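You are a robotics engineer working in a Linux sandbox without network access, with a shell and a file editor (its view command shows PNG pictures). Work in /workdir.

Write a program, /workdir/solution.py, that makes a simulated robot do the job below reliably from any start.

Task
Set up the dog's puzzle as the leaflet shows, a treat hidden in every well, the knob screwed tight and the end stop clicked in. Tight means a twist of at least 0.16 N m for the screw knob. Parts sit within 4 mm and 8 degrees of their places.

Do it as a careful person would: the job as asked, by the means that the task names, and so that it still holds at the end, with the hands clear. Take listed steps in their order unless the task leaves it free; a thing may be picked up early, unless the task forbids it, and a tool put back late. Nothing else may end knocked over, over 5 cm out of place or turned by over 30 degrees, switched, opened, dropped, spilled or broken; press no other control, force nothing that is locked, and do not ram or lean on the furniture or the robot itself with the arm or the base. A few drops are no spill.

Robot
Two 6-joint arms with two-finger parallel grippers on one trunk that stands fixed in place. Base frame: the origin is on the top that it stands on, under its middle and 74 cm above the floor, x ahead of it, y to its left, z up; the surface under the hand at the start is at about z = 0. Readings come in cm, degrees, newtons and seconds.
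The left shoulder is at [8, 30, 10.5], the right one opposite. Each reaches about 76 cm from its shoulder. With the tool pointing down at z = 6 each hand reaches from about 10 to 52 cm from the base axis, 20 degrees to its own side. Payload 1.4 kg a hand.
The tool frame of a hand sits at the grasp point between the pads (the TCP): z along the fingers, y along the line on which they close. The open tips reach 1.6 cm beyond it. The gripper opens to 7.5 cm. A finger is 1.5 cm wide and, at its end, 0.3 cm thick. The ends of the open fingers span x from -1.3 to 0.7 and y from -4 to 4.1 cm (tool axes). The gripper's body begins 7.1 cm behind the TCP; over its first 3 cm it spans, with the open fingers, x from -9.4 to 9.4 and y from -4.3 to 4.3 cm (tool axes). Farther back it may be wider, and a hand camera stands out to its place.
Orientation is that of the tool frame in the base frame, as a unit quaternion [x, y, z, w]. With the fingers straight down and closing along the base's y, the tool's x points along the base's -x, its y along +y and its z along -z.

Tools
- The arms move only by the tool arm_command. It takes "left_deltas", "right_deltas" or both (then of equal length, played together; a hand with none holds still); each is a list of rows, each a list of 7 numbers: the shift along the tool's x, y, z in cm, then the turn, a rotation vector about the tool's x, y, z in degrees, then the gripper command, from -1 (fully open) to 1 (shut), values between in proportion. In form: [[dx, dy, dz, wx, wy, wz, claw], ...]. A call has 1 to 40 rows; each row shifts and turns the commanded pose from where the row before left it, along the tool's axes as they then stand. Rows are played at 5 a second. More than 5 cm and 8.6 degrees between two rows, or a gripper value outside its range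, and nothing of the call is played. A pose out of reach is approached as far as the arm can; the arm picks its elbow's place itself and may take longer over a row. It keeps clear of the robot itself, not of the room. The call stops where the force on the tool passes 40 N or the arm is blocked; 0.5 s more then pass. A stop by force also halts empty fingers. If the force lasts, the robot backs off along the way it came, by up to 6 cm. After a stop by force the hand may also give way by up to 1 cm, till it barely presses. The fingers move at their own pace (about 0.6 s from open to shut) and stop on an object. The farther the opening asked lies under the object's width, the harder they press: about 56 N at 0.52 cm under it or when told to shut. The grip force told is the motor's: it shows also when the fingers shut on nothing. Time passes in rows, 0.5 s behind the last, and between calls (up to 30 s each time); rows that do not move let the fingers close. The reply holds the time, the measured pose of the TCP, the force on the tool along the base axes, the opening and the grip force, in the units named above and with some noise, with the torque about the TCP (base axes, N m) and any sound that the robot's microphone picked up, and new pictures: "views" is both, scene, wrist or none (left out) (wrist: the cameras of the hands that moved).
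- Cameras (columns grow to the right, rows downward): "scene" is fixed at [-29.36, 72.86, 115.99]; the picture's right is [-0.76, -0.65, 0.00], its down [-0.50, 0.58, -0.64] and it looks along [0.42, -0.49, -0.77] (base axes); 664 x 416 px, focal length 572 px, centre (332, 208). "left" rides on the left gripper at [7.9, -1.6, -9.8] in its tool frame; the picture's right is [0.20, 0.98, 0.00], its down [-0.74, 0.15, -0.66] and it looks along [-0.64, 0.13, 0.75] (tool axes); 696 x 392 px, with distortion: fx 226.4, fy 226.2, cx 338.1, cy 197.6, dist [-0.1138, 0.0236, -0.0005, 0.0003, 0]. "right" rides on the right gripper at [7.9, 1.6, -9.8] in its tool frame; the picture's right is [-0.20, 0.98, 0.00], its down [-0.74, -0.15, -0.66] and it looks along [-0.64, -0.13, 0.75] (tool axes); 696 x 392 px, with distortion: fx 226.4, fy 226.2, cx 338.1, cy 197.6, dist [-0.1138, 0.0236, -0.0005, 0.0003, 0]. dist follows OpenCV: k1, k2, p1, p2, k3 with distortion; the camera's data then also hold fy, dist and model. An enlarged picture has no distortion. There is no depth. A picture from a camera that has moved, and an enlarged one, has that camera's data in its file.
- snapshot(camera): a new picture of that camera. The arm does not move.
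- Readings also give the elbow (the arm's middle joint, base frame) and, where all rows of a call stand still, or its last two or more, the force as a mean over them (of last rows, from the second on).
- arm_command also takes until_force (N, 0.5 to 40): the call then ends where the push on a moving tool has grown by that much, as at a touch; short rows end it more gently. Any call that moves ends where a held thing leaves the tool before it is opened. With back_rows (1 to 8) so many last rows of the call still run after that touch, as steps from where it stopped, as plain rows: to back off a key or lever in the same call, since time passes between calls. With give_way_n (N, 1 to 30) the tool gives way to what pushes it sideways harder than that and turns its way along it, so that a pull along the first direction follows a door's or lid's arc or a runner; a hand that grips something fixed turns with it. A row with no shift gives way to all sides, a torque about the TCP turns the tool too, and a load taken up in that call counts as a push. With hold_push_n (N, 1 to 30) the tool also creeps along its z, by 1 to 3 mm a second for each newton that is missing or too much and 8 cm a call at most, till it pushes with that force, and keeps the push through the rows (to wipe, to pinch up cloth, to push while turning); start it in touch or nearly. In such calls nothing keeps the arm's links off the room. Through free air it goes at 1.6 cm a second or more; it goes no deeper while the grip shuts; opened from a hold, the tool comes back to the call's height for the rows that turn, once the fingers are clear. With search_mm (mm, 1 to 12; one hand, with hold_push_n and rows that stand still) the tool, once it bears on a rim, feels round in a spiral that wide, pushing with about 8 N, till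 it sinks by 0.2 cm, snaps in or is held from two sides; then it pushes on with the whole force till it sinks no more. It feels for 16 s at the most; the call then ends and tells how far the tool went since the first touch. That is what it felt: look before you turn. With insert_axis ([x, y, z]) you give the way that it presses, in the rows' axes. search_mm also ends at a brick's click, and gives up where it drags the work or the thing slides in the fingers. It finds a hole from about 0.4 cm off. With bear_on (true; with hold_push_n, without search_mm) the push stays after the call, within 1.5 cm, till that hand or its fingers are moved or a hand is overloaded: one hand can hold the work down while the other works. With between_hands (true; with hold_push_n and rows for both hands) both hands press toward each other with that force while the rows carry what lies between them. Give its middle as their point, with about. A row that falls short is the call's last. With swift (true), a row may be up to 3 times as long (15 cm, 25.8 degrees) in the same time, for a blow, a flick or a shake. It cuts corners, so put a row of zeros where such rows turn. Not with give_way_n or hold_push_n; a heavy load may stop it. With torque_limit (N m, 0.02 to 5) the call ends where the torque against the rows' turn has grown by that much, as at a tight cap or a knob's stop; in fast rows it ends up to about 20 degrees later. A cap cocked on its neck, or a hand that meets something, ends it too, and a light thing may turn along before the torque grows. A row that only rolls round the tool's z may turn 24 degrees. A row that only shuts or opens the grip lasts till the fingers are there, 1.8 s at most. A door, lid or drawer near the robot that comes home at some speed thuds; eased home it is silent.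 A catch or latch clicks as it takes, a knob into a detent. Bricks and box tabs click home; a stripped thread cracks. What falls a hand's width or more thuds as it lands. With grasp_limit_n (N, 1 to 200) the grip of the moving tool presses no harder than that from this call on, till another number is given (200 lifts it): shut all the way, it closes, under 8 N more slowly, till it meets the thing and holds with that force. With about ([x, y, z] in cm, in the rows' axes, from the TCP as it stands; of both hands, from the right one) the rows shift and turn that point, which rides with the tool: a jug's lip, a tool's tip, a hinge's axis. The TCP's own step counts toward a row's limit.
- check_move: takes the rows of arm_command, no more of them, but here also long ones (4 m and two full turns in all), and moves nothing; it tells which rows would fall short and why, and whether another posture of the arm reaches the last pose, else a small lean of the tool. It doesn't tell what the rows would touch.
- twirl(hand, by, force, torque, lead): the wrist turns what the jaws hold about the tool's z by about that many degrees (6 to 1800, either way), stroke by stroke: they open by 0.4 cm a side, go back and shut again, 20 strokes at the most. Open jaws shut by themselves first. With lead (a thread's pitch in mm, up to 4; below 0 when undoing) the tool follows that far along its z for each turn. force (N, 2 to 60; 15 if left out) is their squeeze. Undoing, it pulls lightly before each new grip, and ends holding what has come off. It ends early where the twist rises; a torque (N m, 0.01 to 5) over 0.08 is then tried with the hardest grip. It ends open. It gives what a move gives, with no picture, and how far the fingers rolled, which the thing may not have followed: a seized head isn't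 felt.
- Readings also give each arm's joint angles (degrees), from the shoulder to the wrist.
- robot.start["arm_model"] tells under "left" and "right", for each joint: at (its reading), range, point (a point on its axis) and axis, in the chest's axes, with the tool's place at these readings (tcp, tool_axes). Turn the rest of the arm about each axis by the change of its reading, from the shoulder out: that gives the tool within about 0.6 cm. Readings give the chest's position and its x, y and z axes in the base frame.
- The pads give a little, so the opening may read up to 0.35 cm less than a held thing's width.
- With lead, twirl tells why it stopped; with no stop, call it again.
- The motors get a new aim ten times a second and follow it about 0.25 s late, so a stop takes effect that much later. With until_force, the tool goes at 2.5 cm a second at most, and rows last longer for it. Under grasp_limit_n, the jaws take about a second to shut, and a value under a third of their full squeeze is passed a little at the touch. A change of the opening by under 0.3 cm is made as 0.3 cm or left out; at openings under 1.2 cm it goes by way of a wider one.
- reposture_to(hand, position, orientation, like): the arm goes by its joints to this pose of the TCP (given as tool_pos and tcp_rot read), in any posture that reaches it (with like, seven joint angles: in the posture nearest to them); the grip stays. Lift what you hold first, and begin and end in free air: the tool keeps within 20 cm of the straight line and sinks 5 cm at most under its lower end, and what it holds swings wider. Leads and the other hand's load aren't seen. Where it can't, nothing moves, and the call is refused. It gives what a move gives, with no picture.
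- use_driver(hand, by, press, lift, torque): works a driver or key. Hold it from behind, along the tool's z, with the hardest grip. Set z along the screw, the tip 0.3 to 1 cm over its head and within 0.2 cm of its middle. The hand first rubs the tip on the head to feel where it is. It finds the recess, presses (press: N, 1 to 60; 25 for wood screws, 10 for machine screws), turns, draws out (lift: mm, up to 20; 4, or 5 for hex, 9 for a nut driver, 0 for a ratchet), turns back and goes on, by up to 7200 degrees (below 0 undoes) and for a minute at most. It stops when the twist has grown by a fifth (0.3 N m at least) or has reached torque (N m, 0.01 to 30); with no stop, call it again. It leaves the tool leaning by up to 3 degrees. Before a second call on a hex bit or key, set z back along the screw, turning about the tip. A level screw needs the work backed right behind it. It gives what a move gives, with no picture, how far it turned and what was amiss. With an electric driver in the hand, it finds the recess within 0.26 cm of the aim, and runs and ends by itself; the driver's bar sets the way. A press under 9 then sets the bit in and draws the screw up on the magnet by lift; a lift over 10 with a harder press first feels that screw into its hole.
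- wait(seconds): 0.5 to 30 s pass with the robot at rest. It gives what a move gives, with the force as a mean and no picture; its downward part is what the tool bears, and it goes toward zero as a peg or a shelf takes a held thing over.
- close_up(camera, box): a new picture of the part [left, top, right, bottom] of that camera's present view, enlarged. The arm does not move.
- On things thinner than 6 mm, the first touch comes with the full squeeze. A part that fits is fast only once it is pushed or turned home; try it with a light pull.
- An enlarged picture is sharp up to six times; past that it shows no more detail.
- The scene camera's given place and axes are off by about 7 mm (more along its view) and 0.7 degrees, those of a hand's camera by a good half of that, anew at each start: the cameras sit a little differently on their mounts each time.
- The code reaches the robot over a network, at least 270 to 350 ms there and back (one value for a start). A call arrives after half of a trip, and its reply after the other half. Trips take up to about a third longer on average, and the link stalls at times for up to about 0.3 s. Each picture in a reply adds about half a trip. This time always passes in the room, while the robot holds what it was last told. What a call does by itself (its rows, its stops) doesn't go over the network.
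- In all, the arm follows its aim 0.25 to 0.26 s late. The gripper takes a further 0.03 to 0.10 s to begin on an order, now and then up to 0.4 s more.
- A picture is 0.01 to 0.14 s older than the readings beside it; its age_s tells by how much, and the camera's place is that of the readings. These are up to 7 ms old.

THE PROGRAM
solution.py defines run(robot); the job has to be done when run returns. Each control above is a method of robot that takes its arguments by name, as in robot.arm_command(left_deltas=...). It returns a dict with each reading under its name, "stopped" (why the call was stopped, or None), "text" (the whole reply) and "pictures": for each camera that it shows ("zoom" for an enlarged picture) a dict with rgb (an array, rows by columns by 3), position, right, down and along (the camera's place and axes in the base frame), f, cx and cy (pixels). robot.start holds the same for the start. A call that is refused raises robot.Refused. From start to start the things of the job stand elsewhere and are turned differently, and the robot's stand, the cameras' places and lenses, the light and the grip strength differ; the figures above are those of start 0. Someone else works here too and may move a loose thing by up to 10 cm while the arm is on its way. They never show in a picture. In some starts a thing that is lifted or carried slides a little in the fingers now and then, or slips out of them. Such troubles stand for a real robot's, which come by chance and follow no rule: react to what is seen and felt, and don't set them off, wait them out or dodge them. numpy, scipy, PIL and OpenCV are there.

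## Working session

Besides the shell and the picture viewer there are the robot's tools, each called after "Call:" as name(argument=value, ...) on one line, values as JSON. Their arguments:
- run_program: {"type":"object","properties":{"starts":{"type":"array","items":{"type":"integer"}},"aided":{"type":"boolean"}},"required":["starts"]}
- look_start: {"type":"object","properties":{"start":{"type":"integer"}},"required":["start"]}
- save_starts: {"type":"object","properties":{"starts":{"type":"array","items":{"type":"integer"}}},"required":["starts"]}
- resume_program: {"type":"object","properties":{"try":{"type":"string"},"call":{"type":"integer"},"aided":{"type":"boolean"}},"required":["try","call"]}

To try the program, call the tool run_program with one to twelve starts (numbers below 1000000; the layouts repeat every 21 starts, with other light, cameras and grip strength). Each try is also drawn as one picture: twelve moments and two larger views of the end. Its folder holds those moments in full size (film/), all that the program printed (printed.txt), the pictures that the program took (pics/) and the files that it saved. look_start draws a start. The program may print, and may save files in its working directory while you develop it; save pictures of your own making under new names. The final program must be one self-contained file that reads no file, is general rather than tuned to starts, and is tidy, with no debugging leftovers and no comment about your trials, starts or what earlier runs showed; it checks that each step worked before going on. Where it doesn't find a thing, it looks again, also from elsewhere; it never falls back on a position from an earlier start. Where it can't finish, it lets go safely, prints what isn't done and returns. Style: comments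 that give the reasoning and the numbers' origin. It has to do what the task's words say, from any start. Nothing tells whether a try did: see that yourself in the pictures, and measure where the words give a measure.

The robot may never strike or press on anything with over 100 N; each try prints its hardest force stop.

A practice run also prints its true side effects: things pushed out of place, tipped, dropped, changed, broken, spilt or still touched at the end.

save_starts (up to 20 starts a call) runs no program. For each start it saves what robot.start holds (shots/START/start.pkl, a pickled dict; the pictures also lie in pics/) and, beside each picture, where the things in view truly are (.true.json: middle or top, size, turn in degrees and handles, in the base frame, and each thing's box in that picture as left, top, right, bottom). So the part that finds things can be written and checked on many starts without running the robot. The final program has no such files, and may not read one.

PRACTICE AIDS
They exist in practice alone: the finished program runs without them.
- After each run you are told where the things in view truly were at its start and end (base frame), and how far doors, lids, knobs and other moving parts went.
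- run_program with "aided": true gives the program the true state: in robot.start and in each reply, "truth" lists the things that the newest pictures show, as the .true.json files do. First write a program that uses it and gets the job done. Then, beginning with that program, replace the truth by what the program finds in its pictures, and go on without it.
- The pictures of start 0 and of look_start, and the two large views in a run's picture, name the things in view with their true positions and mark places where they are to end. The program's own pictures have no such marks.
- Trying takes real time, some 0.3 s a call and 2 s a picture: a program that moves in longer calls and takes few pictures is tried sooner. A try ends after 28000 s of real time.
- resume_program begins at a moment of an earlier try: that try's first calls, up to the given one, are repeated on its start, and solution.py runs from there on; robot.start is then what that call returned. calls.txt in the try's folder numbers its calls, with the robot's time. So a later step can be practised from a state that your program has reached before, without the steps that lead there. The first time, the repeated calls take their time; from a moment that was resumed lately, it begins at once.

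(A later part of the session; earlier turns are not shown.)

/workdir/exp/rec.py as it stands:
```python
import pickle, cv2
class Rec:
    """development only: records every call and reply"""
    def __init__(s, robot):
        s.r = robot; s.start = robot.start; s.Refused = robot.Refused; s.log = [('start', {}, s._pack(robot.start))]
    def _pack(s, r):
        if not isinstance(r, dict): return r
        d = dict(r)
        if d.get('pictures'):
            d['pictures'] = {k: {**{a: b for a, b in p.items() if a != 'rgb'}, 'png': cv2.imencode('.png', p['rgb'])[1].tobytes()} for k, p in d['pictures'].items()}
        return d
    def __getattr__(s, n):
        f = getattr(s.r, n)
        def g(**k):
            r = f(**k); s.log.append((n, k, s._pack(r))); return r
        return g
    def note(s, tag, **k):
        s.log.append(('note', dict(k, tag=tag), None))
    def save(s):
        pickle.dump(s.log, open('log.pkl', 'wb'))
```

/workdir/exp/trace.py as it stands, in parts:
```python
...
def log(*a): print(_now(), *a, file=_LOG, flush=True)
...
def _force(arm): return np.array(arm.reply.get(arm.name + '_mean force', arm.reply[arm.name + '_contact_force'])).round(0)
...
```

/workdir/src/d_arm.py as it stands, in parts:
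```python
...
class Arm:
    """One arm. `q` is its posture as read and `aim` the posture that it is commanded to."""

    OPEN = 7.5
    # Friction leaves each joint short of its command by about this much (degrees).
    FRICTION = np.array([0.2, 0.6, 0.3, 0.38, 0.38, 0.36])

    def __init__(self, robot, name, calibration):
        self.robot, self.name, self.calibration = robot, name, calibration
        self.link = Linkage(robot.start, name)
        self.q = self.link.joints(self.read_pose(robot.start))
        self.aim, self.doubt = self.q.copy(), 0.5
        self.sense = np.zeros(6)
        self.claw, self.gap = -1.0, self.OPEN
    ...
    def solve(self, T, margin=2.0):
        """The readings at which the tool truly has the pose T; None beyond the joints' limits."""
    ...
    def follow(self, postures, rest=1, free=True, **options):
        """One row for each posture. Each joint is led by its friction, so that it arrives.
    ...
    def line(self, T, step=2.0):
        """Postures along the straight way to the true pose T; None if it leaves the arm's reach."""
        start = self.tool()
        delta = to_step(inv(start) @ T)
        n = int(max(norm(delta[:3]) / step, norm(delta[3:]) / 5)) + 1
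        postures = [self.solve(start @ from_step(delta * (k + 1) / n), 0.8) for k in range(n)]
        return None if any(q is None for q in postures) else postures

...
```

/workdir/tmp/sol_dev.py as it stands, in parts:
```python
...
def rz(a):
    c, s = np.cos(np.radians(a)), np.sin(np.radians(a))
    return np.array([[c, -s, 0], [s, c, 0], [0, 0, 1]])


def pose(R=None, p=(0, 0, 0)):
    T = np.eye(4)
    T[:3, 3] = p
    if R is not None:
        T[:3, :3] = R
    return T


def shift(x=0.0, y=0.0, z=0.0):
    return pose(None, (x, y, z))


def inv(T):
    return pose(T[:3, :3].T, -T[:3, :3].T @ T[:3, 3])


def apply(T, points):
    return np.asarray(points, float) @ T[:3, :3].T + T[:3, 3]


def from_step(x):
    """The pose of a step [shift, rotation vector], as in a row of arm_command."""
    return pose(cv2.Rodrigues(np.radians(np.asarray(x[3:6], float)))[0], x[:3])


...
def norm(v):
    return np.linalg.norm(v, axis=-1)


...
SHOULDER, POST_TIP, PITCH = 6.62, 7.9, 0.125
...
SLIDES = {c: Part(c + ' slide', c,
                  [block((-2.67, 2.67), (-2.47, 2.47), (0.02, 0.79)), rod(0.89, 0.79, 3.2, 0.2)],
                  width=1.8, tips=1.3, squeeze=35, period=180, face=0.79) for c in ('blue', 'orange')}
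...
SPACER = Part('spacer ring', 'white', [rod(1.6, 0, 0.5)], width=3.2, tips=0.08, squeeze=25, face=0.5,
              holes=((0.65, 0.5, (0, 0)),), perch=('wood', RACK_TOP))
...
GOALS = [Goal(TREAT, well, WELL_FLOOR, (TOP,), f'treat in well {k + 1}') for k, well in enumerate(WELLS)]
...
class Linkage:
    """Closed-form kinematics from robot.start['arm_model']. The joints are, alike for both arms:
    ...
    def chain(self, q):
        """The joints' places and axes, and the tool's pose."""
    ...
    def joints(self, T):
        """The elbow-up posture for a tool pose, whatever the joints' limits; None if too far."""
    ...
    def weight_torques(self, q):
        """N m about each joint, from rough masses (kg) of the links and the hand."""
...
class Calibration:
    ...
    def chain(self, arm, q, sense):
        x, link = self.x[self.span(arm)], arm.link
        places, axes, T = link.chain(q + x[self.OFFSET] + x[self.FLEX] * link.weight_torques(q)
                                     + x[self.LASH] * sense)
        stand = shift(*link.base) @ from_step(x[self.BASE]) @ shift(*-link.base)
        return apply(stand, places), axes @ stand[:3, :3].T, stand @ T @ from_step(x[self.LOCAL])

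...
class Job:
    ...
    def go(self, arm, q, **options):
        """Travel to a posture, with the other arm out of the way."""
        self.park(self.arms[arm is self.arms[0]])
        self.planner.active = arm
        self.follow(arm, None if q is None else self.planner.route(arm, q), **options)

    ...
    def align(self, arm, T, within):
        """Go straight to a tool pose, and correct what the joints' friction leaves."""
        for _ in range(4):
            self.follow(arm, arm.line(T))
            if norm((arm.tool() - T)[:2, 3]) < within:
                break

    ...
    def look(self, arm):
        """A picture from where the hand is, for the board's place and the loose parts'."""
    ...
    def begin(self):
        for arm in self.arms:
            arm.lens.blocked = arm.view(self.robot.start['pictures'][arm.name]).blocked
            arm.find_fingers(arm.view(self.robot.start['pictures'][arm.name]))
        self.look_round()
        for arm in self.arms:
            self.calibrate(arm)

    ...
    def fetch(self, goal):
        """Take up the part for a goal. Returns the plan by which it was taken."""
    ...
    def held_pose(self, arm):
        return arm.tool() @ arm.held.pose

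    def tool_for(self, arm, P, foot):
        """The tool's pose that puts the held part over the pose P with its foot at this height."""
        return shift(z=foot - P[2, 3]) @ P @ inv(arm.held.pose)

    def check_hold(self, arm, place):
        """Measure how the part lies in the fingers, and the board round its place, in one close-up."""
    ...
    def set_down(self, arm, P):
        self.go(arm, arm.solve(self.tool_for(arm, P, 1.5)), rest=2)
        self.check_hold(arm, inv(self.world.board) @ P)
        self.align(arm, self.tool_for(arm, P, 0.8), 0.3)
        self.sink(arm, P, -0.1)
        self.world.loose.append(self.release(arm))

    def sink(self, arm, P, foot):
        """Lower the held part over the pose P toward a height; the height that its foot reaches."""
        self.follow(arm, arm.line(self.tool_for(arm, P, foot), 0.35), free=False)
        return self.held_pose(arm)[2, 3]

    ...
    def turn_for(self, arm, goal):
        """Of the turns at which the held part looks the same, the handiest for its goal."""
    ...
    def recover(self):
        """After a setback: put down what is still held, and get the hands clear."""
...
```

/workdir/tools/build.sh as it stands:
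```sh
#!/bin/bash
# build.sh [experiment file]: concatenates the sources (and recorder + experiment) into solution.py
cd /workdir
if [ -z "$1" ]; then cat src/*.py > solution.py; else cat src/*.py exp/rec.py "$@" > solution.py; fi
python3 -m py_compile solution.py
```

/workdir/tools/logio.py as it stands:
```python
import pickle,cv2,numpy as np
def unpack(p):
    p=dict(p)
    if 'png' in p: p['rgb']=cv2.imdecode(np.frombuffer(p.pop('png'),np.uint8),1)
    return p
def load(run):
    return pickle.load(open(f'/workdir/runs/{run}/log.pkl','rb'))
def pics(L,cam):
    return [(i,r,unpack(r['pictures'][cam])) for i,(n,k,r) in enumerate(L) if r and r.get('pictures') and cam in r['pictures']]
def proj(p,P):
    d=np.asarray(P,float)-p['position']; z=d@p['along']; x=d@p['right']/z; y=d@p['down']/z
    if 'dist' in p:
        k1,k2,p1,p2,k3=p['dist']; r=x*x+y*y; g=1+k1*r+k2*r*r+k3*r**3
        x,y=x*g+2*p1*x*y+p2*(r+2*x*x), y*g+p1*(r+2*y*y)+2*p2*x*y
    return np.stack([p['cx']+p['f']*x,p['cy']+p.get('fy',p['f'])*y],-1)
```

```bash
cd /workdir && cat > tmp/kp.py <<'E'
import sys; sys.path[:0]=['/workdir/tools']
from dev import *
for run in sys.argv[1:]:
  L=[x for x in load(run) if x[0]!='note']; st=L[0][2]
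  for name in ('left','right'):
    lk=Linkage(st,name); rp=lambda r:pose(Rotation.from_quat(r[name+'_tcp_rot']).as_matrix(),r[name+'_tool_pos'])
    C=rp(st); D=[]; ok=True; lastq=lk.joints(C)
    for i,(n,k,r) in enumerate(L):
        if name+'_deltas' not in k: continue
        if r['stopped']: C=rp(r); ok=True; lastq=lk.joints(C); continue
        if 'hold_push_n' in k: ok=False
        Cs=[C]
        for row in k[name+'_deltas']: C=C@from_step(row); Cs.append(C)
        if not ok: continue
        q=lk.joints(rp(r)); a=lk.joints(C)
        if q is None or a is None: continue
        pl,ax,T=lk.chain(q); F=np.array(r.get(name+'_mean force',r[name+'_contact_force'])); M=np.array(r[name+'_torque'])
        tau=-(ax@M+(ax*np.cross(T[:3,3]-pl,F)).sum(1)/100)
        D.append(np.r_[i,a-q,tau,q-lastq,lk.weight_torques(q)]); lastq=q
    D=np.array(D)
    if len(D)<30: continue
    print(run,name,len(D))
    for j in range(6):
        lag,tau,mv,g=D[:,1+j],D[:,7+j],D[:,13+j],D[:,19+j]
        A=np.c_[lag,np.ones(len(D)),g]; c=np.linalg.lstsq(A,tau,rcond=None)[0]
        up,dn=lag[mv>0.5],lag[mv<-0.5]
        print('  J%d kp %.1f Nm/rad  off %.2f g %.3f res %.3f | lag up %.2f+-%.2f down %.2f+-%.2f'%(j+1,np.degrees(c[0]),c[1],c[2],np.std(tau-A@c),np.median(up),1.48*np.median(abs(up-np.median(up))),np.median(dn),1.48*np.median(abs(dn-np.median(dn)))))
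E
python3 tmp/kp.py 011_start0 011_start1 011_start2
```

```text
011_start0 left 176
  J1 kp 21.2 Nm/rad  off 0.05 g 0.000 res 0.222 | lag up 0.07+-0.27 down -0.15+-0.18
  J2 kp 43.3 Nm/rad  off 0.22 g -0.017 res 1.153 | lag up 0.61+-0.53 down -0.44+-0.48
  J3 kp 53.0 Nm/rad  off -7.43 g 1.632 res 1.110 | lag up 0.09+-0.63 down -0.96+-0.88
  J4 kp -25.8 Nm/rad  off 0.16 g 0.119 res 0.942 | lag up 0.48+-0.47 down -0.35+-0.41
  J5 kp 5.7 Nm/rad  off -0.01 g 0.130 res 0.101 | lag up 0.06+-0.50 down -0.35+-0.35
  J6 kp 2.8 Nm/rad  off 0.01 g 6.063 res 0.093 | lag up 0.24+-0.19 down -0.21+-0.19
011_start0 right 34
  J1 kp 25.0 Nm/rad  off -0.00 g 0.000 res 0.225 | lag up 0.14+-0.24 down -0.42+-0.35
  J2 kp -25.7 Nm/rad  off 0.22 g -0.028 res 0.645 | lag up 0.44+-0.26 down -0.57+-0.39
  J3 kp 83.4 Nm/rad  off -0.49 g 0.060 res 0.867 | lag up 0.86+-0.39 down -0.53+-0.14
  J4 kp -48.6 Nm/rad  off -0.10 g 0.191 res 0.983 | lag up 0.13+-0.53 down -0.68+-0.41
  J5 kp -2.8 Nm/rad  off 0.05 g -0.773 res 0.114 | lag up 0.20+-0.17 down -0.31+-0.18
  J6 kp 8.4 Nm/rad  off 0.01 g 38.845 res 0.108 | lag up 0.39+-0.47 down -0.37+-0.28
011_start1 left 73
  J1 kp 17.1 Nm/rad  off -0.01 g 0.000 res 0.157 | lag up 0.19+-0.16 down -0.49+-0.42
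  J2 kp 5.3 Nm/rad  off -0.01 g 0.008 res 0.366 | lag up 0.45+-0.30 down -0.31+-0.43
  J3 kp 56.2 Nm/rad  off 0.19 g -0.054 res 0.611 | lag up 0.48+-0.31 down -0.42+-0.31
  J4 kp -13.4 Nm/rad  off -0.09 g -0.072 res 0.529 | lag up 0.29+-0.32 down -0.46+-0.39
  J5 kp 3.9 Nm/rad  off 0.01 g -0.108 res 0.144 | lag up 0.11+-0.21 down -0.35+-0.22
  J6 kp 2.4 Nm/rad  off -0.01 g 3.114 res 0.073 | lag up 0.20+-0.16 down -0.21+-0.47
011_start1 right 132
  J1 kp 10.2 Nm/rad  off -0.01 g 0.000 res 0.229 | lag up 0.08+-0.17 down -0.77+-0.49
  J2 kp 78.6 Nm/rad  off -1.07 g 0.267 res 1.003 | lag up 0.44+-0.40 down -0.50+-0.53
  J3 kp 53.7 Nm/rad  off -2.12 g 0.656 res 0.994 | lag up 0.07+-1.14 down -0.70+-2.01
  J4 kp 10.9 Nm/rad  off -0.28 g 0.962 res 0.607 | lag up 0.88+-1.86 down 0.24+-1.42
  J5 kp 4.1 Nm/rad  off 0.07 g 0.286 res 0.117 | lag up 0.13+-0.39 down -0.60+-0.51
  J6 kp 2.7 Nm/rad  off 0.01 g 12.769 res 0.061 | lag up 0.07+-0.53 down -0.90+-0.45
011_start2 left 168
  J1 kp 4.6 Nm/rad  off -0.01 g 0.000 res 0.165 | lag up 0.24+-0.26 down -0.02+-0.20
  J2 kp 8.6 Nm/rad  off 0.16 g -0.006 res 0.363 | lag up 0.28+-0.29 down -0.70+-0.37
  J3 kp 47.8 Nm/rad  off -1.17 g 0.234 res 0.546 | lag up 0.64+-0.46 down -0.31+-0.53
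  J4 kp 1.7 Nm/rad  off 0.18 g -0.112 res 0.488 | lag up 0.11+-0.36 down -0.49+-0.27
  J5 kp 3.1 Nm/rad  off -0.00 g 0.518 res 0.116 | lag up 0.21+-0.54 down -0.17+-0.27
  J6 kp 0.4 Nm/rad  off -0.00 g -5.401 res 0.068 | lag up 0.72+-0.64 down 0.04+-0.37
```

```bash
cd /workdir && cat > tmp/fr.py <<'E'
import sys; sys.path[:0]=['/workdir/tools']
from dev import *
ALL=[]
for run in sys.argv[1:]:
  L=[x for x in load(run) if x[0]!='note']; st=L[0][2]
  for name in ('left','right'):
    lk=Linkage(st,name); rp=lambda r:pose(Rotation.from_quat(r[name+'_tcp_rot']).as_matrix(),r[name+'_tool_pos'])
    C=rp(st); D=[]; lastq=lk.joints(C); lasta=lastq
    for i,(n,k,r) in enumerate(L):
        if name+'_deltas' not in k: continue
        bad=bool(r['stopped']) or 'hold_push_n' in k
        As=[lasta]
        for row in k[name+'_deltas']:
            C=C@from_step(row); a=lk.joints(C); As.append(a if a is not None else As[-1])
        if bad: C=rp(r); As.append(lk.joints(C))
        q=lk.joints(rp(r)); a=As[-1]
        if q is None: continue
        As=np.array(As); d=np.diff(As,axis=0)
        # direction of the last real change of the command
        sgn=np.array([next((np.sign(x) for x in d[::-1,j] if abs(x)>.03),0) for j in range(6)])
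        D.append(dict(i=i,bad=bad,lag=a-q,dq=q-lastq,da=a-lasta,s=sgn,g=lk.weight_torques(q),far=np.abs(q-lastq).max(),F=norm(np.array(r[name+'_contact_force'])),n=len(d),gap=r[name+'_finger_gap'],t=r['time']))
        lastq=q; lasta=a
    if len(D)<30: continue
    out=[]
    for j in range(6):
        rev=[];same=[]
        for p,c in zip(D,D[1:]):
            if p['bad'] or c['bad'] or c['far']>8 or abs(c['gap']-p['gap'])>.3: continue
            if abs(p['dq'][j])>.15 and abs(c['dq'][j])>.15 and np.sign(c['dq'][j])==c['s'][j]:
                dl=(c['lag'][j]-p['lag'][j])*c['s'][j]
                (rev if p['s'][j]!=c['s'][j] else same).append(dl)
                ALL.append((j,p['s'][j]!=c['s'][j],dl,abs(c['dq'][j]),abs(p['dq'][j]),abs(c['g'][j]),c['n']))
        mad=lambda x:1.48*np.median(np.abs(x-np.median(x))) if len(x) else 0
        out.append('%.2f±%.2f(%2d) s%.2f±%.2f'%(np.median(rev)/2 if rev else 0,mad(np.array(rev))/2,len(rev),np.median(same) if same else 0,mad(np.array(same))))
    print(run[4:],name[0],' | '.join(out))
A=np.array(ALL,float)
for j in range(6):
    for lo,hi in((.15,.4),(.4,1),(1,3),(3,9)):
        k=(A[:,0]==j)&(A[:,3]>lo)&(A[:,3]<=hi)
        r,s=A[k&(A[:,1]==1),2],A[k&(A[:,1]==0),2]
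        print('J%d dq %.1f-%.1f rev %.2f (%d) same %.2f (%d)'%(j+1,lo,hi,np.median(r)/2 if len(r) else 0,len(r),np.median(s) if len(s) else 0,len(s)),end=' | ')
    print()
E
python3 tmp/fr.py 011_start0 011_start1 011_start2 010_start0
```

```text
start0 l 0.12±0.05(39) s-0.06±0.11 | 0.53±0.15(40) s-0.17±0.30 | 0.43±0.27(56) s-0.06±0.40 | 0.37±0.24(77) s0.04±0.38 | 0.24±0.11(59) s-0.06±0.16 | 0.24±0.08(67) s-0.08±0.11
start0 r 0.16±0.07( 5) s-0.02±0.08 | 0.56±0.13( 6) s-0.29±0.25 | 0.80±0.26(10) s0.16±0.65 | 0.41±0.18( 7) s0.07±0.29 | 0.30±0.07(14) s-0.03±0.28 | 0.33±0.06( 7) s-0.03±0.20
start1 l 0.11±0.02(11) s-0.05±0.23 | 0.39±0.10(32) s-0.13±0.21 | 0.64±0.19(14) s-0.03±0.24 | 0.36±0.13(26) s-0.00±0.27 | 0.27±0.07(34) s0.00±0.00 | 0.22±0.09(48) s-0.07±0.25
start1 r 0.12±0.02( 5) s0.01±0.24 | 0.56±0.16( 9) s0.11±0.48 | 0.44±0.32( 8) s0.28±0.54 | 0.32±0.12(17) s0.25±0.97 | 0.23±0.11(17) s-0.02±0.14 | 0.29±0.10(17) s0.02±0.22
start2 l 0.11±0.08(21) s-0.06±0.18 | 0.46±0.13(50) s-0.16±0.17 | 0.52±0.25(25) s-0.00±0.32 | 0.29±0.09(58) s0.05±0.32 | 0.28±0.08(29) s-0.06±0.16 | 0.21±0.08(48) s-0.10±0.31
start0 l 0.13±0.03( 6) s-0.17±0.12 | 0.59±0.08( 5) s0.00±0.28 | 0.65±0.61( 8) s0.13±0.46 | 0.46±0.31( 6) s0.06±0.39 | 0.31±0.10( 7) s-0.13±0.10 | 0.17±0.13( 8) s0.05±0.06
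start0 r 0.12±0.04( 8) s-0.06±0.12 | 0.68±0.11( 4) s0.01±0.21 | 0.36±0.21(10) s0.06±0.34 | 0.30±0.19(14) s0.17±0.37 | 0.24±0.06( 9) s0.07±0.35 | 0.27±0.02( 9) s-0.02±0.42
J1 dq 0.1-0.4 rev 0.12 (76) same -0.04 (64) | J1 dq 0.4-1.0 rev 0.13 (18) same -0.13 (37) | J1 dq 1.0-3.0 rev -0.53 (1) same 0.02 (22) | J1 dq 3.0-9.0 rev 0.00 (0) same -0.26 (3) | 
J2 dq 0.1-0.4 rev 0.56 (58) same -0.07 (53) | J2 dq 0.4-1.0 rev 0.42 (66) same -0.12 (77) | J2 dq 1.0-3.0 rev 0.38 (21) same -0.12 (87) | J2 dq 3.0-9.0 rev 0.08 (1) same 0.09 (3) | 
J3 dq 0.1-0.4 rev 0.28 (21) same -0.05 (52) | J3 dq 0.4-1.0 rev 0.43 (17) same -0.19 (72) | J3 dq 1.0-3.0 rev 0.61 (34) same 0.14 (119) | J3 dq 3.0-9.0 rev 0.53 (59) same 0.12 (95) | 
J4 dq 0.1-0.4 rev 0.30 (54) same -0.06 (47) | J4 dq 0.4-1.0 rev 0.17 (36) same -0.12 (55) | J4 dq 1.0-3.0 rev 0.42 (52) same 0.14 (106) | J4 dq 3.0-9.0 rev 0.40 (63) same 0.11 (102) | 
J5 dq 0.1-0.4 rev 0.30 (104) same -0.05 (40) | J5 dq 0.4-1.0 rev 0.20 (54) same 0.01 (23) | J5 dq 1.0-3.0 rev 0.06 (11) same -0.12 (6) | J5 dq 3.0-9.0 rev 0.00 (0) same -1.42 (2) | 
J6 dq 0.1-0.4 rev 0.27 (111) same -0.13 (49) | J6 dq 0.4-1.0 rev 0.18 (72) same -0.15 (34) | J6 dq 1.0-3.0 rev 0.26 (12) same 0.08 (25) | J6 dq 3.0-9.0 rev 0.39 (9) same 0.34 (3) | 
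```

```bash
cd /workdir && sed -i 's/FRICTION = np.array(\[0.2, 0.6, 0.3, 0.38, 0.38, 0.36\])/FRICTION = np.array([0.12, 0.48, 0.42, 0.32, 0.26, 0.24])/' src/d_arm.py && cat > exp/bench1.py <<'E'
def _run(robot):
    job = Job(robot); job.begin(); w = job.world
    rng = np.random.default_rng(1)
    for gi in BENCH:
        goal = GOALS[gi]; part = goal.part; log('GOAL', goal.name)
        try:
            plan = job.fetch(goal)
            if plan.halfway is not None:
                job.set_down(plan.arm, plan.halfway); plan = job.fetch(goal)
            arm = plan.arm; turn = job.turn_for(arm, goal); entry = goal.entry @ turn
            rim = goal.rims[-1]; top = rim + 1.2
            job.go(arm, arm.solve(job.tool_for(arm, w.board @ entry, (goal.rims[0] if part is SPACER else rim) + 1.5)), rest=2)
            job.look(arm); job.check_hold(arm, entry)
            here = lambda: apply(inv(w.board), job.held_pose(arm)[:3, 3]) - entry[:3, 3] * [1, 1, 0]
            offs = [(0, y) for y in (0, .06, -.06, .12, -.12, .18, -.18, .24, -.24, 0)] if part in SLIDES.values() else \
                   [(0, 0)] + [tuple(r * rz(a + 45 * k)[:2, 0]) for k, r in enumerate((.07, .13, .19)) for a in (0, 90, 180, 270)] + [(0, 0)]
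            for n, o in enumerate(offs):
                P = w.board @ shift(*o) @ entry; errs = []
                if part is SPACER and n == 0: job.align(arm, job.tool_for(arm, P, POST_TIP + .3), .06); job.sink(arm, P, top)
                for above in (0.9, 0.65, 0.45, 0.3, 0.15):
                    job.follow(arm, arm.line(job.tool_for(arm, P, rim + above)), rest=1 + 2 * (n % 2))
                    errs.append((here() - [*o, rim + above]).round(2))
                at = here()
                job.follow(arm, arm.line(job.tool_for(arm, P, rim - 0.35), 0.17), free=False); z1 = here(); f1 = _force(arm)
                job.follow(arm, arm.line(job.tool_for(arm, P, rim - 0.9), 0.2), free=False); z2 = here()
                log('HOP want', np.round(o, 2), 'at', at[:2], 'z1', z1 - [0, 0, rim], 'z2', z2 - [0, 0, rim], 'F', f1, _force(arm), 'ERR', *errs)
                job.follow(arm, arm.line(job.tool_for(arm, P, top), 0.5), free=False, rest=2)
                if n % 5 == 4: job.check_hold(arm, entry)
            job.recover()
        except Setback:
            job.recover()
BENCH = [8, 11, 13, 14, 17]
E
tools/build.sh exp/trace.py exp/bench1.py
```

```text
(no output)
```

Call:
run_program(starts=[1,3], aided=true)

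```text
start 1: the program ran to its end; ended at 753 s after 407 calls; force stops 0; side effects: puzzle spacer is still touched; picture: runs/012_start1/film.png
truly, at the start (base frame, cm): dog puzzle board middle [23.2, 19.7, 3.9], turned -92.0 degrees; bone shaped treat middle [15.7, -6.0, 1.1], turned -2.0 degrees; bone shaped treat middle [15.7, -10.9, 1.1], turned 3.0 degrees; bone shaped treat middle [15.6, -15.8, 1.1], turned -5.0 degrees; bone shaped treat middle [15.6, -20.7, 1.1], turned -8.0 degrees; bone shaped treat middle [21.1, -6.0, 1.1], turned 8.0 degrees; bone shaped treat middle [21.1, -10.9, 1.1], turned 1.0 degrees; bone shaped treat middle [21.0, -15.8, 1.1], turned 2.0 degrees; bone shaped treat middle [21.0, -20.7, 1.1], turned 1.0 degrees; red stopper middle [33.1, -16.7, 2.0], turned 157.0 degrees; green stopper middle [2.9, 13.7, 2.0], turned 126.0 degrees; yellow stopper middle [28.3, -34.0, 2.0], turned -153.0 degrees; blue slide middle [28.2, 51.1, 1.6], turned -164.0 degrees; orange slide middle [37.6, 44.8, 1.6], turned -14.0 degrees; spacer ring middle [39.8, 24.7, 2.3], turned -100.0 degrees; puzzle disc middle [13.3, 55.5, 1.4], turned -160.0 degrees
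truly, at the end (base frame, cm): dog puzzle board middle [23.2, 19.7, 3.9], turned -92.0 degrees; bone shaped treat middle [15.7, -6.0, 1.1], turned -2.0 degrees; bone shaped treat middle [15.7, -10.9, 1.1], turned 3.0 degrees; bone shaped treat middle [15.6, -15.8, 1.1], turned -5.0 degrees; bone shaped treat middle [15.6, -20.7, 1.1], turned -8.0 degrees; bone shaped treat middle [21.1, -6.0, 1.1], turned 8.0 degrees; bone shaped treat middle [21.1, -10.9, 1.1], turned 1.0 degrees; bone shaped treat middle [21.0, -15.8, 1.1], turned 2.0 degrees; green stopper middle [2.9, 13.7, 2.0], turned 126.0 degrees; yellow stopper middle [28.3, -34.0, 2.0], turned -153.0 degrees; blue slide middle [37.7, 55.0, 1.6], turned 88.0 degrees; orange slide middle [37.6, 44.8, 1.6], turned -14.0 degrees; spacer ring middle [23.6, 29.6, 8.1], turned 7.0 degrees; puzzle disc middle [13.3, 55.5, 1.4], turned -160.0 degrees; locking peg middle [37.5, 13.6, 2.3], turned -57.0 degrees; screw knob middle [36.6, -3.7, 1.0], turned -16.0 degrees
lf.follow(arm, None if q is None else self.planner.route(arm, q), **options)
    ~~~~~~~~~~~^^^^^^^^^^^^^^^^^^^^^^^^^^^^^^^^^^^^^^^^^^^^^^^^^^^^^^^^^^^^^^^^^^^
  File "solution.py", line 1588, in follow
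    raise Setback('there is no way for the arm')
<run_path>.Setback: there is no way for the arm

start 3: the program ran to its end; ended at 794 s after 421 calls; force stops 0; side effects: none; picture: runs/012_start3/film.png
truly, at the start (base frame, cm): dog puzzle board middle [28.5, -15.0, 3.9], turned -90.0 degrees; bone shaped treat middle [21.8, -40.6, 1.1], turned -2.0 degrees; bone shaped treat middle [21.8, -45.5, 1.1], turned 4.0 degrees; bone shaped treat middle [21.8, -50.4, 1.1], turned -4.0 degrees; bone shaped treat middle [21.8, -55.3, 1.1], turned -8.0 degrees; bone shaped treat middle [27.2, -40.6, 1.1], turned 8.0 degrees; bone shaped treat middle [27.2, -45.5, 1.1], turned 1.0 degrees; bone shaped treat middle [27.2, -50.4, 1.1], turned 3.0 degrees; bone shaped treat middle [27.2, -55.3, 1.1], turned 1.0 degrees; red stopper middle [44.5, -37.0, 2.0], turned 170.0 degrees; green stopper middle [46.8, -56.0, 2.0], turned 146.0 degrees; yellow stopper middle [8.3, -50.5, 2.0], turned 53.0 degrees; blue slide middle [45.8, 0.5, 1.6], turned -88.0 degrees; orange slide middle [55.4, 18.7, 1.6], turned -87.0 degrees; spacer ring middle [43.7, -19.1, 2.3], turned -93.0 degrees; puzzle disc middle [22.5, 19.8, 1.4], turned -27.0 degrees
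truly, at the end (base frame, cm): dog puzzle board middle [28.5, -15.0, 3.9], turned -90.0 degrees; bone shaped treat middle [21.8, -40.6, 1.1], turned -2.0 degrees; bone shaped treat middle [21.8, -45.5, 1.1], turned 4.0 degrees; bone shaped treat middle [21.8, -50.4, 1.1], turned -4.0 degrees; bone shaped treat middle [27.2, -40.6, 1.1], turned 8.0 degrees; bone shaped treat middle [27.2, -45.5, 1.1], turned 1.0 degrees; bone shaped treat middle [27.2, -50.4, 1.1], turned 3.0 degrees; bone shaped treat middle [27.2, -55.3, 1.1], turned 1.0 degrees; red stopper middle [37.6, -42.8, 2.0], turned -112.0 degrees; green stopper middle [46.8, -56.0, 2.0], turned 146.0 degrees; yellow stopper middle [8.3, -50.5, 2.0], turned 53.0 degrees; blue slide middle [11.7, 7.4, 1.6], turned -90.0 degrees; orange slide middle [55.4, 18.7, 1.6], turned -87.0 degrees; spacer ring middle [12.4, -2.0, 0.3], turned -92.0 degrees; puzzle disc middle [22.5, 19.8, 1.4], turned -27.0 degrees; locking peg middle [35.8, -50.2, 2.3], turned 107.0 degrees
```

```bash
cd /workdir && ls && wc -l src/*.py && cat src/g_job.py
```

```text
__pycache__
exp
pics
runs
shots
solution.py
src
start0
tmp
tools
  111 src/a_geom.py
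  148 src/b_parts.py
  429 src/c_vision.py
  358 src/d_arm.py
  318 src/e_world.py
  200 src/f_plan.py
  437 src/g_job.py
 2001 total


# ---------------------------------------------------------------------------
# The job: look round, then fetch, fit and check each part in the leaflet's order.
# ---------------------------------------------------------------------------

class Setback(Exception):
    """A step went wrong in a way that a fresh look and another try may put right."""


class Job:
    def __init__(self, robot):
        self.robot = robot
        self.world = World()
        self.arms = [Arm(robot, name, self.world.calibration) for name in ('left', 'right')]
        self.planner = Planner(self.world, self.arms)
        self.done = {}     # each finished goal's thing
        self.hint = None   # where the part at hand was last known to be

    # Moving

    def follow(self, arm, postures, **options):
        if postures is None:
            raise Setback('there is no way for the arm')
        stopped = arm.follow(postures, **options)
        if arm.held:
            self.hint = arm.tool()[:2, 3]
        if stopped:
            raise Setback(stopped)

    def go(self, arm, q, **options):
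        """Travel to a posture, with the other arm out of the way."""
        self.park(self.arms[arm is self.arms[0]])
        self.planner.active = arm
        self.follow(arm, None if q is None else self.planner.route(arm, q), **options)

    def park(self, arm):
        q = self.planner.tucked(arm, -90 * arm.link.sign)
        if np.abs(arm.q - q).max() > 5:
            self.follow(arm, self.planner.route(arm, q))

    def align(self, arm, T, within):
        """Go straight to a tool pose, and correct what the joints' friction leaves."""
        for _ in range(4):
            self.follow(arm, arm.line(T))
            if norm((arm.tool() - T)[:2, 3]) < within:
                break

    def rise(self, arm, height):
        """Go straight up till all of the hand and its load are at this height."""
        self.follow(arm, self.planner.raised(arm, arm.q, height)[1:], rest=2)

    # Looking round

    def wanted(self):
        return list({goal.part for goal in GOALS if goal not in self.done})

    def sweep(self, arm):
        """Pictures all round the arm's foot and farther out, with the hand drawn in and high."""
        views = []
        stances = [(azimuth, 26, 15, 25) for azimuth in (0, 45, 90)]
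        stances += [(azimuth, 20, 11, -8) for azimuth in (100, 45, -5, -50)] + [(-45, 26, 15, 25)]
        for azimuth, reach, height, lean in stances:
            azimuth *= -arm.link.sign
            T = upright(arm.link.base * [1, 1, 0] + rz(azimuth) @ [reach, 0, height], azimuth, lean)
            self.follow(arm, between(arm.q, arm.link.joints(T), 6), rest=2, views='wrist')
            views.append(arm.view(arm.reply['pictures'][arm.name]))
        self.follow(arm, between(arm.q, self.planner.tucked(arm, -90 * arm.link.sign), 6))
        return views

    def look_round(self):
        world = self.world
        views = [view for arm in self.arms for view in self.sweep(arm)]
        views.sort(key=lambda view: -(view.maps['wood'][:250] * view.free[:250]).sum())
        if not any(world.search_board(view, 2.0) for view in views):
            raise Setback("the board isn't to be seen")
        views.sort(key=lambda view: -view.sees(apply(world.board, world.FEATURES.point)).sum())
        for view in views:
            world.see_board(view.arm.locate(view))
        for view in views:
            world.notice(view.arm.locate(view), self.wanted())

    def calibrate(self, arm):
        """Look at the board from the postures at which the arm's errors are least known."""
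        world, calibration = self.world, self.world.calibration
        heights, features, postures = world.heights(), apply(world.board, world.FEATURES.point[::4]), []
        for x, y, roll, lean in itertools.product(range(-30, 31, 6), (-6, 4), (-70, 0, 70), (0, 20)):
            spot = apply(world.board, [x, y, 12.5])
            T = upright(spot, bearing(spot - arm.link.base) + roll, lean)
            if self.planner.cost(arm, T, arm.gap, heights, 1) < 4:
                seen = apply(inv(T @ arm.mount), features)
                if (arm.lens.shows(arm.lens.pixels(seen)) & ~covered(seen, arm.lens.blocked)).mean() > 0.35:
                    postures.append(arm.solve(T))

        def doubt(q):
            H = calibration.board_seen(arm, q, arm.sense)[1]
            return np.linalg.slogdet(H @ calibration.P @ H.T + spread(0.03, 0.03, 0.03, 0.1, 0.1, 0.1))[1]

        for _ in range(min(4, len(postures))):
            q = postures.pop(int(np.argmax([doubt(q) for q in postures])))
            self.go(arm, q, rest=2)
            self.look(arm)

    def look(self, arm):
        """A picture from where the hand is, for the board's place and the loose parts'."""
        view = arm.view()
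        if self.world.see_board(view) is False and self.world.search_board(view, 0.5):
            self.world.see_board(view)
        if not arm.held:
            self.world.notice(view, self.wanted())
        return view

    def begin(self):
        for arm in self.arms:
            arm.lens.blocked = arm.view(self.robot.start['pictures'][arm.name]).blocked
            arm.find_fingers(arm.view(self.robot.start['pictures'][arm.name]))
        self.look_round()
        for arm in self.arms:
            self.calibrate(arm)

    def search(self, part):
        """The things that are surely this part. Until there is one, a hand looks from close by:
        where the part last was, where something like it or its perch showed, then everywhere."""
        world, visited = self.world, []
        while True:
            things = world.likeliest(part)
            sure = [thing for thing in things if thing.quality > (0.6 if thing.distance < 30 else 0.72)]
            if sure:
                return sure
            spots = ([] if self.hint is None else [self.hint]) + [thing.middle[:2] for thing in things]
            spots += world.perches(part)
            raster = block(range(4, 50, 14), range(-56, 57, 16), [0])[:, :2]
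            spots += sorted(raster, key=lambda spot: norm(spot - (spots + [[30, 0]])[0]))
            spot = next((spot for spot in spots if all(norm(spot - old) > 4 for old in visited)), None)
            if spot is None:
                raise Setback("it isn't to be seen")
            visited.append(spot)
            stance = self.planner.viewpoint(spot)
            if stance:
                self.go(*stance, rest=2)
                self.look(stance[0])

    # Fetching

    def examine(self, arm, thing):
        """Measure a loose thing from just above it."""
        world, part = self.world, thing.part
        self.look(arm)
        near = [other for other in world.likeliest(part) if norm(other.middle - thing.middle) < 1 + part.radius]
        if not near:
            raise Setback("it isn't where it was")
        thing = near[0]
        view = arm.close_up(apply(thing.pose, part.corners))
        prior = spread(0.3, 0.3, 0.5, 0.3, 0.3, 10 if part.period else 0.1)
        turns = (0, 90) if part in SLIDES.values() else (0,)
        fit = max((measure(view, part, thing.pose @ pose(rz(turn)), prior) for turn in turns), key=lambda f: f.share)
        if fit.share < 0.6 or fit.count < 20:
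            world.loose.remove(thing)
            raise Setback("it isn't what it seemed")
        P = view.pose @ fit.T
        floor = min((z for _, z in world.floors(part, P[:3, 3])), key=lambda z: abs(z - P[2, 3]))
        P = blend(view, fit, pose(rz(yaw_of(P)), [*P[:2, 3], floor]), spread(1, 1, 0.08, 0.01, 0.01, 10))[0]
        thing.pose, thing.quality, thing.distance = P, 1.0, 0.0
        return thing

    def fetch(self, goal):
        """Take up the part for a goal. Returns the plan by which it was taken."""
        part, planner = goal.part, self.planner
        things, placing = self.search(part), planner.goal_costs(goal)
        thing = things[0]
        if part is TREAT:
            thing = min(things, key=lambda thing: min((planner.pick_costs(thing) + placing).min(), 50)
                        - 10 * thing.quality)
        for looks in range(5):
            self.hint = thing.middle[:2]
            plan = planner.plan(thing, placing)
            if plan.cost == np.inf:
                thing.quality, thing.distance = 0.55, 99   # worth another look
                raise Setback('no hand can take it to its place')
            arm, T = plan.arm, thing.pose @ plan.grasp
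            above = shift(z=rise_over(part)) @ T
            step = to_step(inv(arm.tool()) @ above)
            if looks and norm(step[:3]) < 1.5 and norm(step[3:]) < 15:
                break
            arm.claw = arm.claw_for(part.opening)
            self.go(arm, arm.solve(above if looks else shift(z=0.8) @ above), rest=2)
            thing = self.examine(arm, thing)
        else:
            raise Setback("it won't stay put")
        self.grasp(arm, thing, plan.grasp)
        self.follow(arm, arm.line(above, 1.0))
        return plan

    def grasp(self, arm, thing, grasp):
        part, T = thing.part, thing.pose @ grasp
        self.align(arm, shift(z=rise_over(part) - 1.2) @ T, 0.12)
        self.follow(arm, arm.line(T, 0.7))
        arm.grip(0, part.squeeze)
        if thing in self.world.loose:
            self.world.loose.remove(thing)
        if abs(arm.gap - part.width) > 0.45:
            raise Setback("it isn't between the fingers")
        # The pads have turned it to their flats and drawn it to their middle.
        H = inv(arm.tool()) @ thing.pose
        if part.flats:
            H = H @ pose(rz(yaw_of(inv(H) @ inv(grasp))))
        arm.held = Thing(part, shift(y=-H[1, 3]) @ H)

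    # Holding

    def held_pose(self, arm):
        return arm.tool() @ arm.held.pose

    def tool_for(self, arm, P, foot):
        """The tool's pose that puts the held part over the pose P with its foot at this height."""
        return shift(z=foot - P[2, 3]) @ P @ inv(arm.held.pose)

    def check_hold(self, arm, place):
        """Measure how the part lies in the fingers, and the board round its place, in one close-up."""
        part, now = arm.held.part, self.held_pose(arm)
        around = apply(self.world.board @ place, ring(max(part.radius, 3.5), 0))
        view = arm.close_up(np.vstack([apply(now, part.corners), around]))
        self.world.see_board(view)
        tool = view.pose @ inv(view.mount)
        now = tool @ arm.held.pose
        # Between the pads it can only slide along them and swing about the closing line.
        A = adjoint(inv(arm.held.pose) @ shift(z=0.9))
        twist = spread(0, 0, 0, 0, 0, 2 if part.period else 0.1)
        firm = A @ spread(0.1, 0.04, 0.08, 0.3, 0.5, 0.3) @ A.T + twist
        slipped = A @ spread(0.4, 0.05, 0.4, 0.5, 7, 0.5) @ A.T + twist
        fit = measure(view, part, now, slipped, arm.gap)
        if fit.share < 0.5 or fit.count < 15:
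            raise Setback("it doesn't show in the fingers")
        likely, surprise = blend(view, fit, now, firm)
        arm.held.pose = inv(tool) @ (likely if surprise < 16 else blend(view, fit, now, slipped)[0])
        return view

    def release(self, arm):
        """Let go and draw the fingers clear; the thing as it was left."""
        thing = Thing(arm.held.part, self.held_pose(arm))
        arm.grip(arm.gap + (0.5 if thing.part is TREAT else 1.0))
        arm.held = None
        self.rise(arm, max(thing.pose[2, 3] + thing.part.height + 1.5, 6))
        return thing

    def set_down(self, arm, P):
        self.go(arm, arm.solve(self.tool_for(arm, P, 1.5)), rest=2)
        self.check_hold(arm, inv(self.world.board) @ P)
        self.align(arm, self.tool_for(arm, P, 0.8), 0.3)
        self.sink(arm, P, -0.1)
        self.world.loose.append(self.release(arm))

    def sink(self, arm, P, foot):
        """Lower the held part over the pose P toward a height; the height that its foot reaches."""
        self.follow(arm, arm.line(self.tool_for(arm, P, foot), 0.35), free=False)
        return self.held_pose(arm)[2, 3]

    def press(self, arm, force, rows=5, **options):
        down = [float(v) for v in -arm.tool()[2, :3]]
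        reply, _ = arm.command(arm.still(rows), hold_push_n=force, insert_axis=down, **options)
        arm.lose_aim()
        return reply

    # Fitting

    def turn_for(self, arm, goal):
        """Of the turns at which the held part looks the same, the handiest for its goal."""
        part, heights = goal.part, self.world.heights()
        poses, rise = self.planner.stations(goal)
        turns = [pose(rz(yaw)) for yaw in np.arange(0, 360, part.period or 12)]
        costs = [max(self.planner.cost(arm, P @ turn @ inv(arm.held.pose), part.width + 0.8, heights, rise)
                     for P in poses) for turn in turns]
        if min(costs) == np.inf:
            raise Setback("this grasp can't reach its place")
        return turns[int(np.argmin(costs))]

    def pass_rim(self, arm, P, rim, floor):
        """Get the held part's foot past a rim, feeling round for the hole if it catches."""
        self.align(arm, self.tool_for(arm, P, rim + 0.35), 0.04)
        depth = min(0.7, rim - floor + 0.1)
        if self.sink(arm, P, rim - depth) > rim - depth / 2 and arm.held.part not in SLIDES.values():
            self.press(arm, 6, search_mm=4)
        return self.held_pose(arm)[2, 3] < rim - depth / 2

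    def small_hole(self, arm, views):
        """Where the disc's small hole is in the board's frame: the disc may have turned."""
        disc = next(thing for thing in self.world.placed if thing.part is DISC)
        for view, turn in zip(views, (15, 1.5)):
            view.blocked = view.blocked + arm.held.pieces(inv(view.mount))
            P, prior = self.world.board @ disc.pose, spread(0.05, 0.05, 0.05, 0.2, 0.2, turn)
            fit = measure(view, DISC, P, prior)
            if fit.share > 0.5:
                disc.pose = inv(self.world.board) @ blend(view, fit, P, prior)[0]
        return apply(disc.pose, [*SMALL_HOLE, 0])[:2]

    def enter(self, arm, goal, turn):
        """Bring the held part past all its rims. Returns its pose there."""
        world, part = self.world, goal.part
        hover = LIP_TOP + 1 if part is TREAT else goal.rims[0] + 1.5
        entry = goal.entry @ turn
        self.go(arm, arm.solve(self.tool_for(arm, world.board @ entry, hover)), rest=2)
        # A slide that catches on a rail is tried to either side by the channel's play.
        for aside in (0, 0.12, -0.12, 0.24, -0.24) if part in SLIDES.values() else (0, 0, 0):
            views = [self.look(arm), self.check_hold(arm, entry)]
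            first = shift(*self.small_hole(arm, views) - PEG_HOLE) if part is PEG else shift(y=aside)
            P = world.board @ first @ entry
            for rim in goal.rims:
                if part is PEG and rim == TOP:
                    # In the disc's hole, it turns the disc along with it.
                    self.sink(arm, P, TOP + 0.4)
                    P = world.board @ entry
                if not self.pass_rim(arm, P, rim, goal.foot):
                    break
            else:
                # Half of what the hole has pushed it aside is taken over, so that it doesn't bind.
                return shift(*(self.held_pose(arm) - P)[:2, 3] / 2) @ P
            self.follow(arm, arm.line(shift(z=hover - self.held_pose(arm)[2, 3]) @ arm.tool(), 1.0), rest=2)
        raise Setback("it won't go in")

    def push_home(self, arm, goal, turn):
        """Run a slide along the channel, up to the closed end or to the slide before it."""
        # Let go for a moment, it lies flat, as it must to pass under the lips.
        arm.grip(arm.gap + 0.6)
        arm.grip(0, 10)
        here = inv(self.world.board) @ self.held_pose(arm)
        arm.held.pose = inv(arm.tool()) @ self.world.board @ pose(here[:3, :3], [*here[:2, 3], TOP])
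        for x in between(here[:1, 3], goal.spot[:1] - 0.25, 1.5):
            P = self.world.board @ pose(here[:3, :3], [x[0], here[1, 3], TOP])
            self.follow(arm, arm.line(self.tool_for(arm, P, TOP - 0.05), 0.5), free=False)
            # The board would be dragged along by about 15 N, which is 0.8 cm of the arm's give.
            if apply(inv(self.world.board), self.held_pose(arm)[:3, 3])[0] > x[0] + 0.45:
                break

    def click_in(self, arm, P):
        self.sink(arm, P, TOP - 1.15)
        self.press(arm, 30, rows=10)

    def screw(self, arm, P):
        """Turn the knob down its thread stroke by stroke, until it resists."""
        heights, foot = self.world.heights(), self.sink(arm, P, POST_TIP - 0.7)
        grasp = grasp_pose(KNOB, yaw_of(inv(arm.held.pose) @ pose(ry(180))), 0)

        def tool(turn, foot):
            return shift(z=foot - P[2, 3]) @ P @ pose(rz(turn)) @ grasp

        def last_flat(way):
            turn = 0
            while abs(turn) < 216 and self.planner.cost(arm, tool(turn + way, SHOULDER), 4, heights, 2) < np.inf:
                turn += way
            return turn

        back, end, turn = last_flat(36), last_flat(-36), 0
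        total = 0
        while total < 4300:
            stopped = False
            arc = np.arange(turn - 4, end - 1, -4)
            postures = [arm.solve(tool(a, max(foot + (a - turn) / 360 * PITCH - 0.08, SHOULDER)), 1) for a in arc]
            if postures:
                stopped = arm.follow(postures, free=False, torque_limit=0.25)
            reached = turn + wrap(yaw_of(inv(P) @ arm.tool() @ inv(grasp)) - (turn + end) / 2) - (turn - end) / 2
            total += turn - reached
            foot = max(foot + (reached - turn) / 360 * PITCH, SHOULDER)
            self.trace_stroke(arm, stopped, total, foot)
            if stopped and turn - reached < 30 and turn == back:
                return
            arm.grip(KNOB.width + 1.0)
            turn = reached + 36 * ((back - reached + 2) // 36)
            back = turn
            self.follow(arm, [arm.solve(tool(a[0], foot + 0.05), 1)
                              for a in between(np.array([reached]), np.array([turn]), 7)])
            self.align(arm, tool(turn, foot), 0.06)
            arm.grip(0, 15)
        raise Setback("it doesn't get tight")

    def trace_stroke(self, *a):
        pass

    def fit(self, arm, goal):
        part, turn = goal.part, self.turn_for(arm, goal)
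        P = self.enter(arm, goal, turn)
        if part is END_STOP:
            self.click_in(arm, P)
        elif part is KNOB:
            self.screw(arm, P)
        else:
            # Deeper in a well, the fingers would meet its rim; a treat drops the last 0.45 cm.
            self.sink(arm, P, goal.foot + (0.45 if part is TREAT else -0.1))
        if part in SLIDES.values():
            self.push_home(arm, goal, turn)
        self.release(arm)
        self.inspect(arm, goal, turn)

    def inspect(self, arm, goal, turn):
        """See that the part that was just let go sits in its place."""
        world, part = self.world, goal.part
        thing = Thing(part, goal.pose @ turn)
        world.placed.append(thing)
        self.look(arm)
        view = arm.close_up(apply(world.board @ thing.pose, np.vstack([part.corners, ring(3.5, 0)])))
        world.see_board(view)
        view.sunk = partial(world.sunk, view)
        P = world.board @ thing.pose
        fit = measure(view, part, P, spread(0.3, 0.3, 0.3, 2, 2, 8 if part.period else 0.1))
        self.done[goal] = thing
        return fit

    def recover(self):
        """After a setback: put down what is still held, and get the hands clear."""
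        arm = self.planner.active
        if arm.held and abs(arm.gap - arm.held.part.width) < 0.45:
            self.rise(arm, 5.8)
            spot = next(self.planner.free_spots(Thing(arm.held.part, self.held_pose(arm)), [arm]))
            self.set_down(arm, pose(rz(yaw_of(self.held_pose(arm))), spot))
        else:
            arm.held = None
            arm.grip(max(arm.gap, 2.5) + 0.5)
            self.rise(arm, 6)

    def finish(self, goal):
        self.hint = None
        for _ in range(7):
            try:
                plan = self.fetch(goal)
                if plan.halfway is None:
                    return self.fit(plan.arm, goal)
                self.set_down(plan.arm, plan.halfway)
            except Setback:
                self.recover()


def run(robot):
    job = Job(robot)
    job.begin()
    for goal in GOALS:
        job.finish(goal)
    for arm in job.arms:
        job.park(arm)
```

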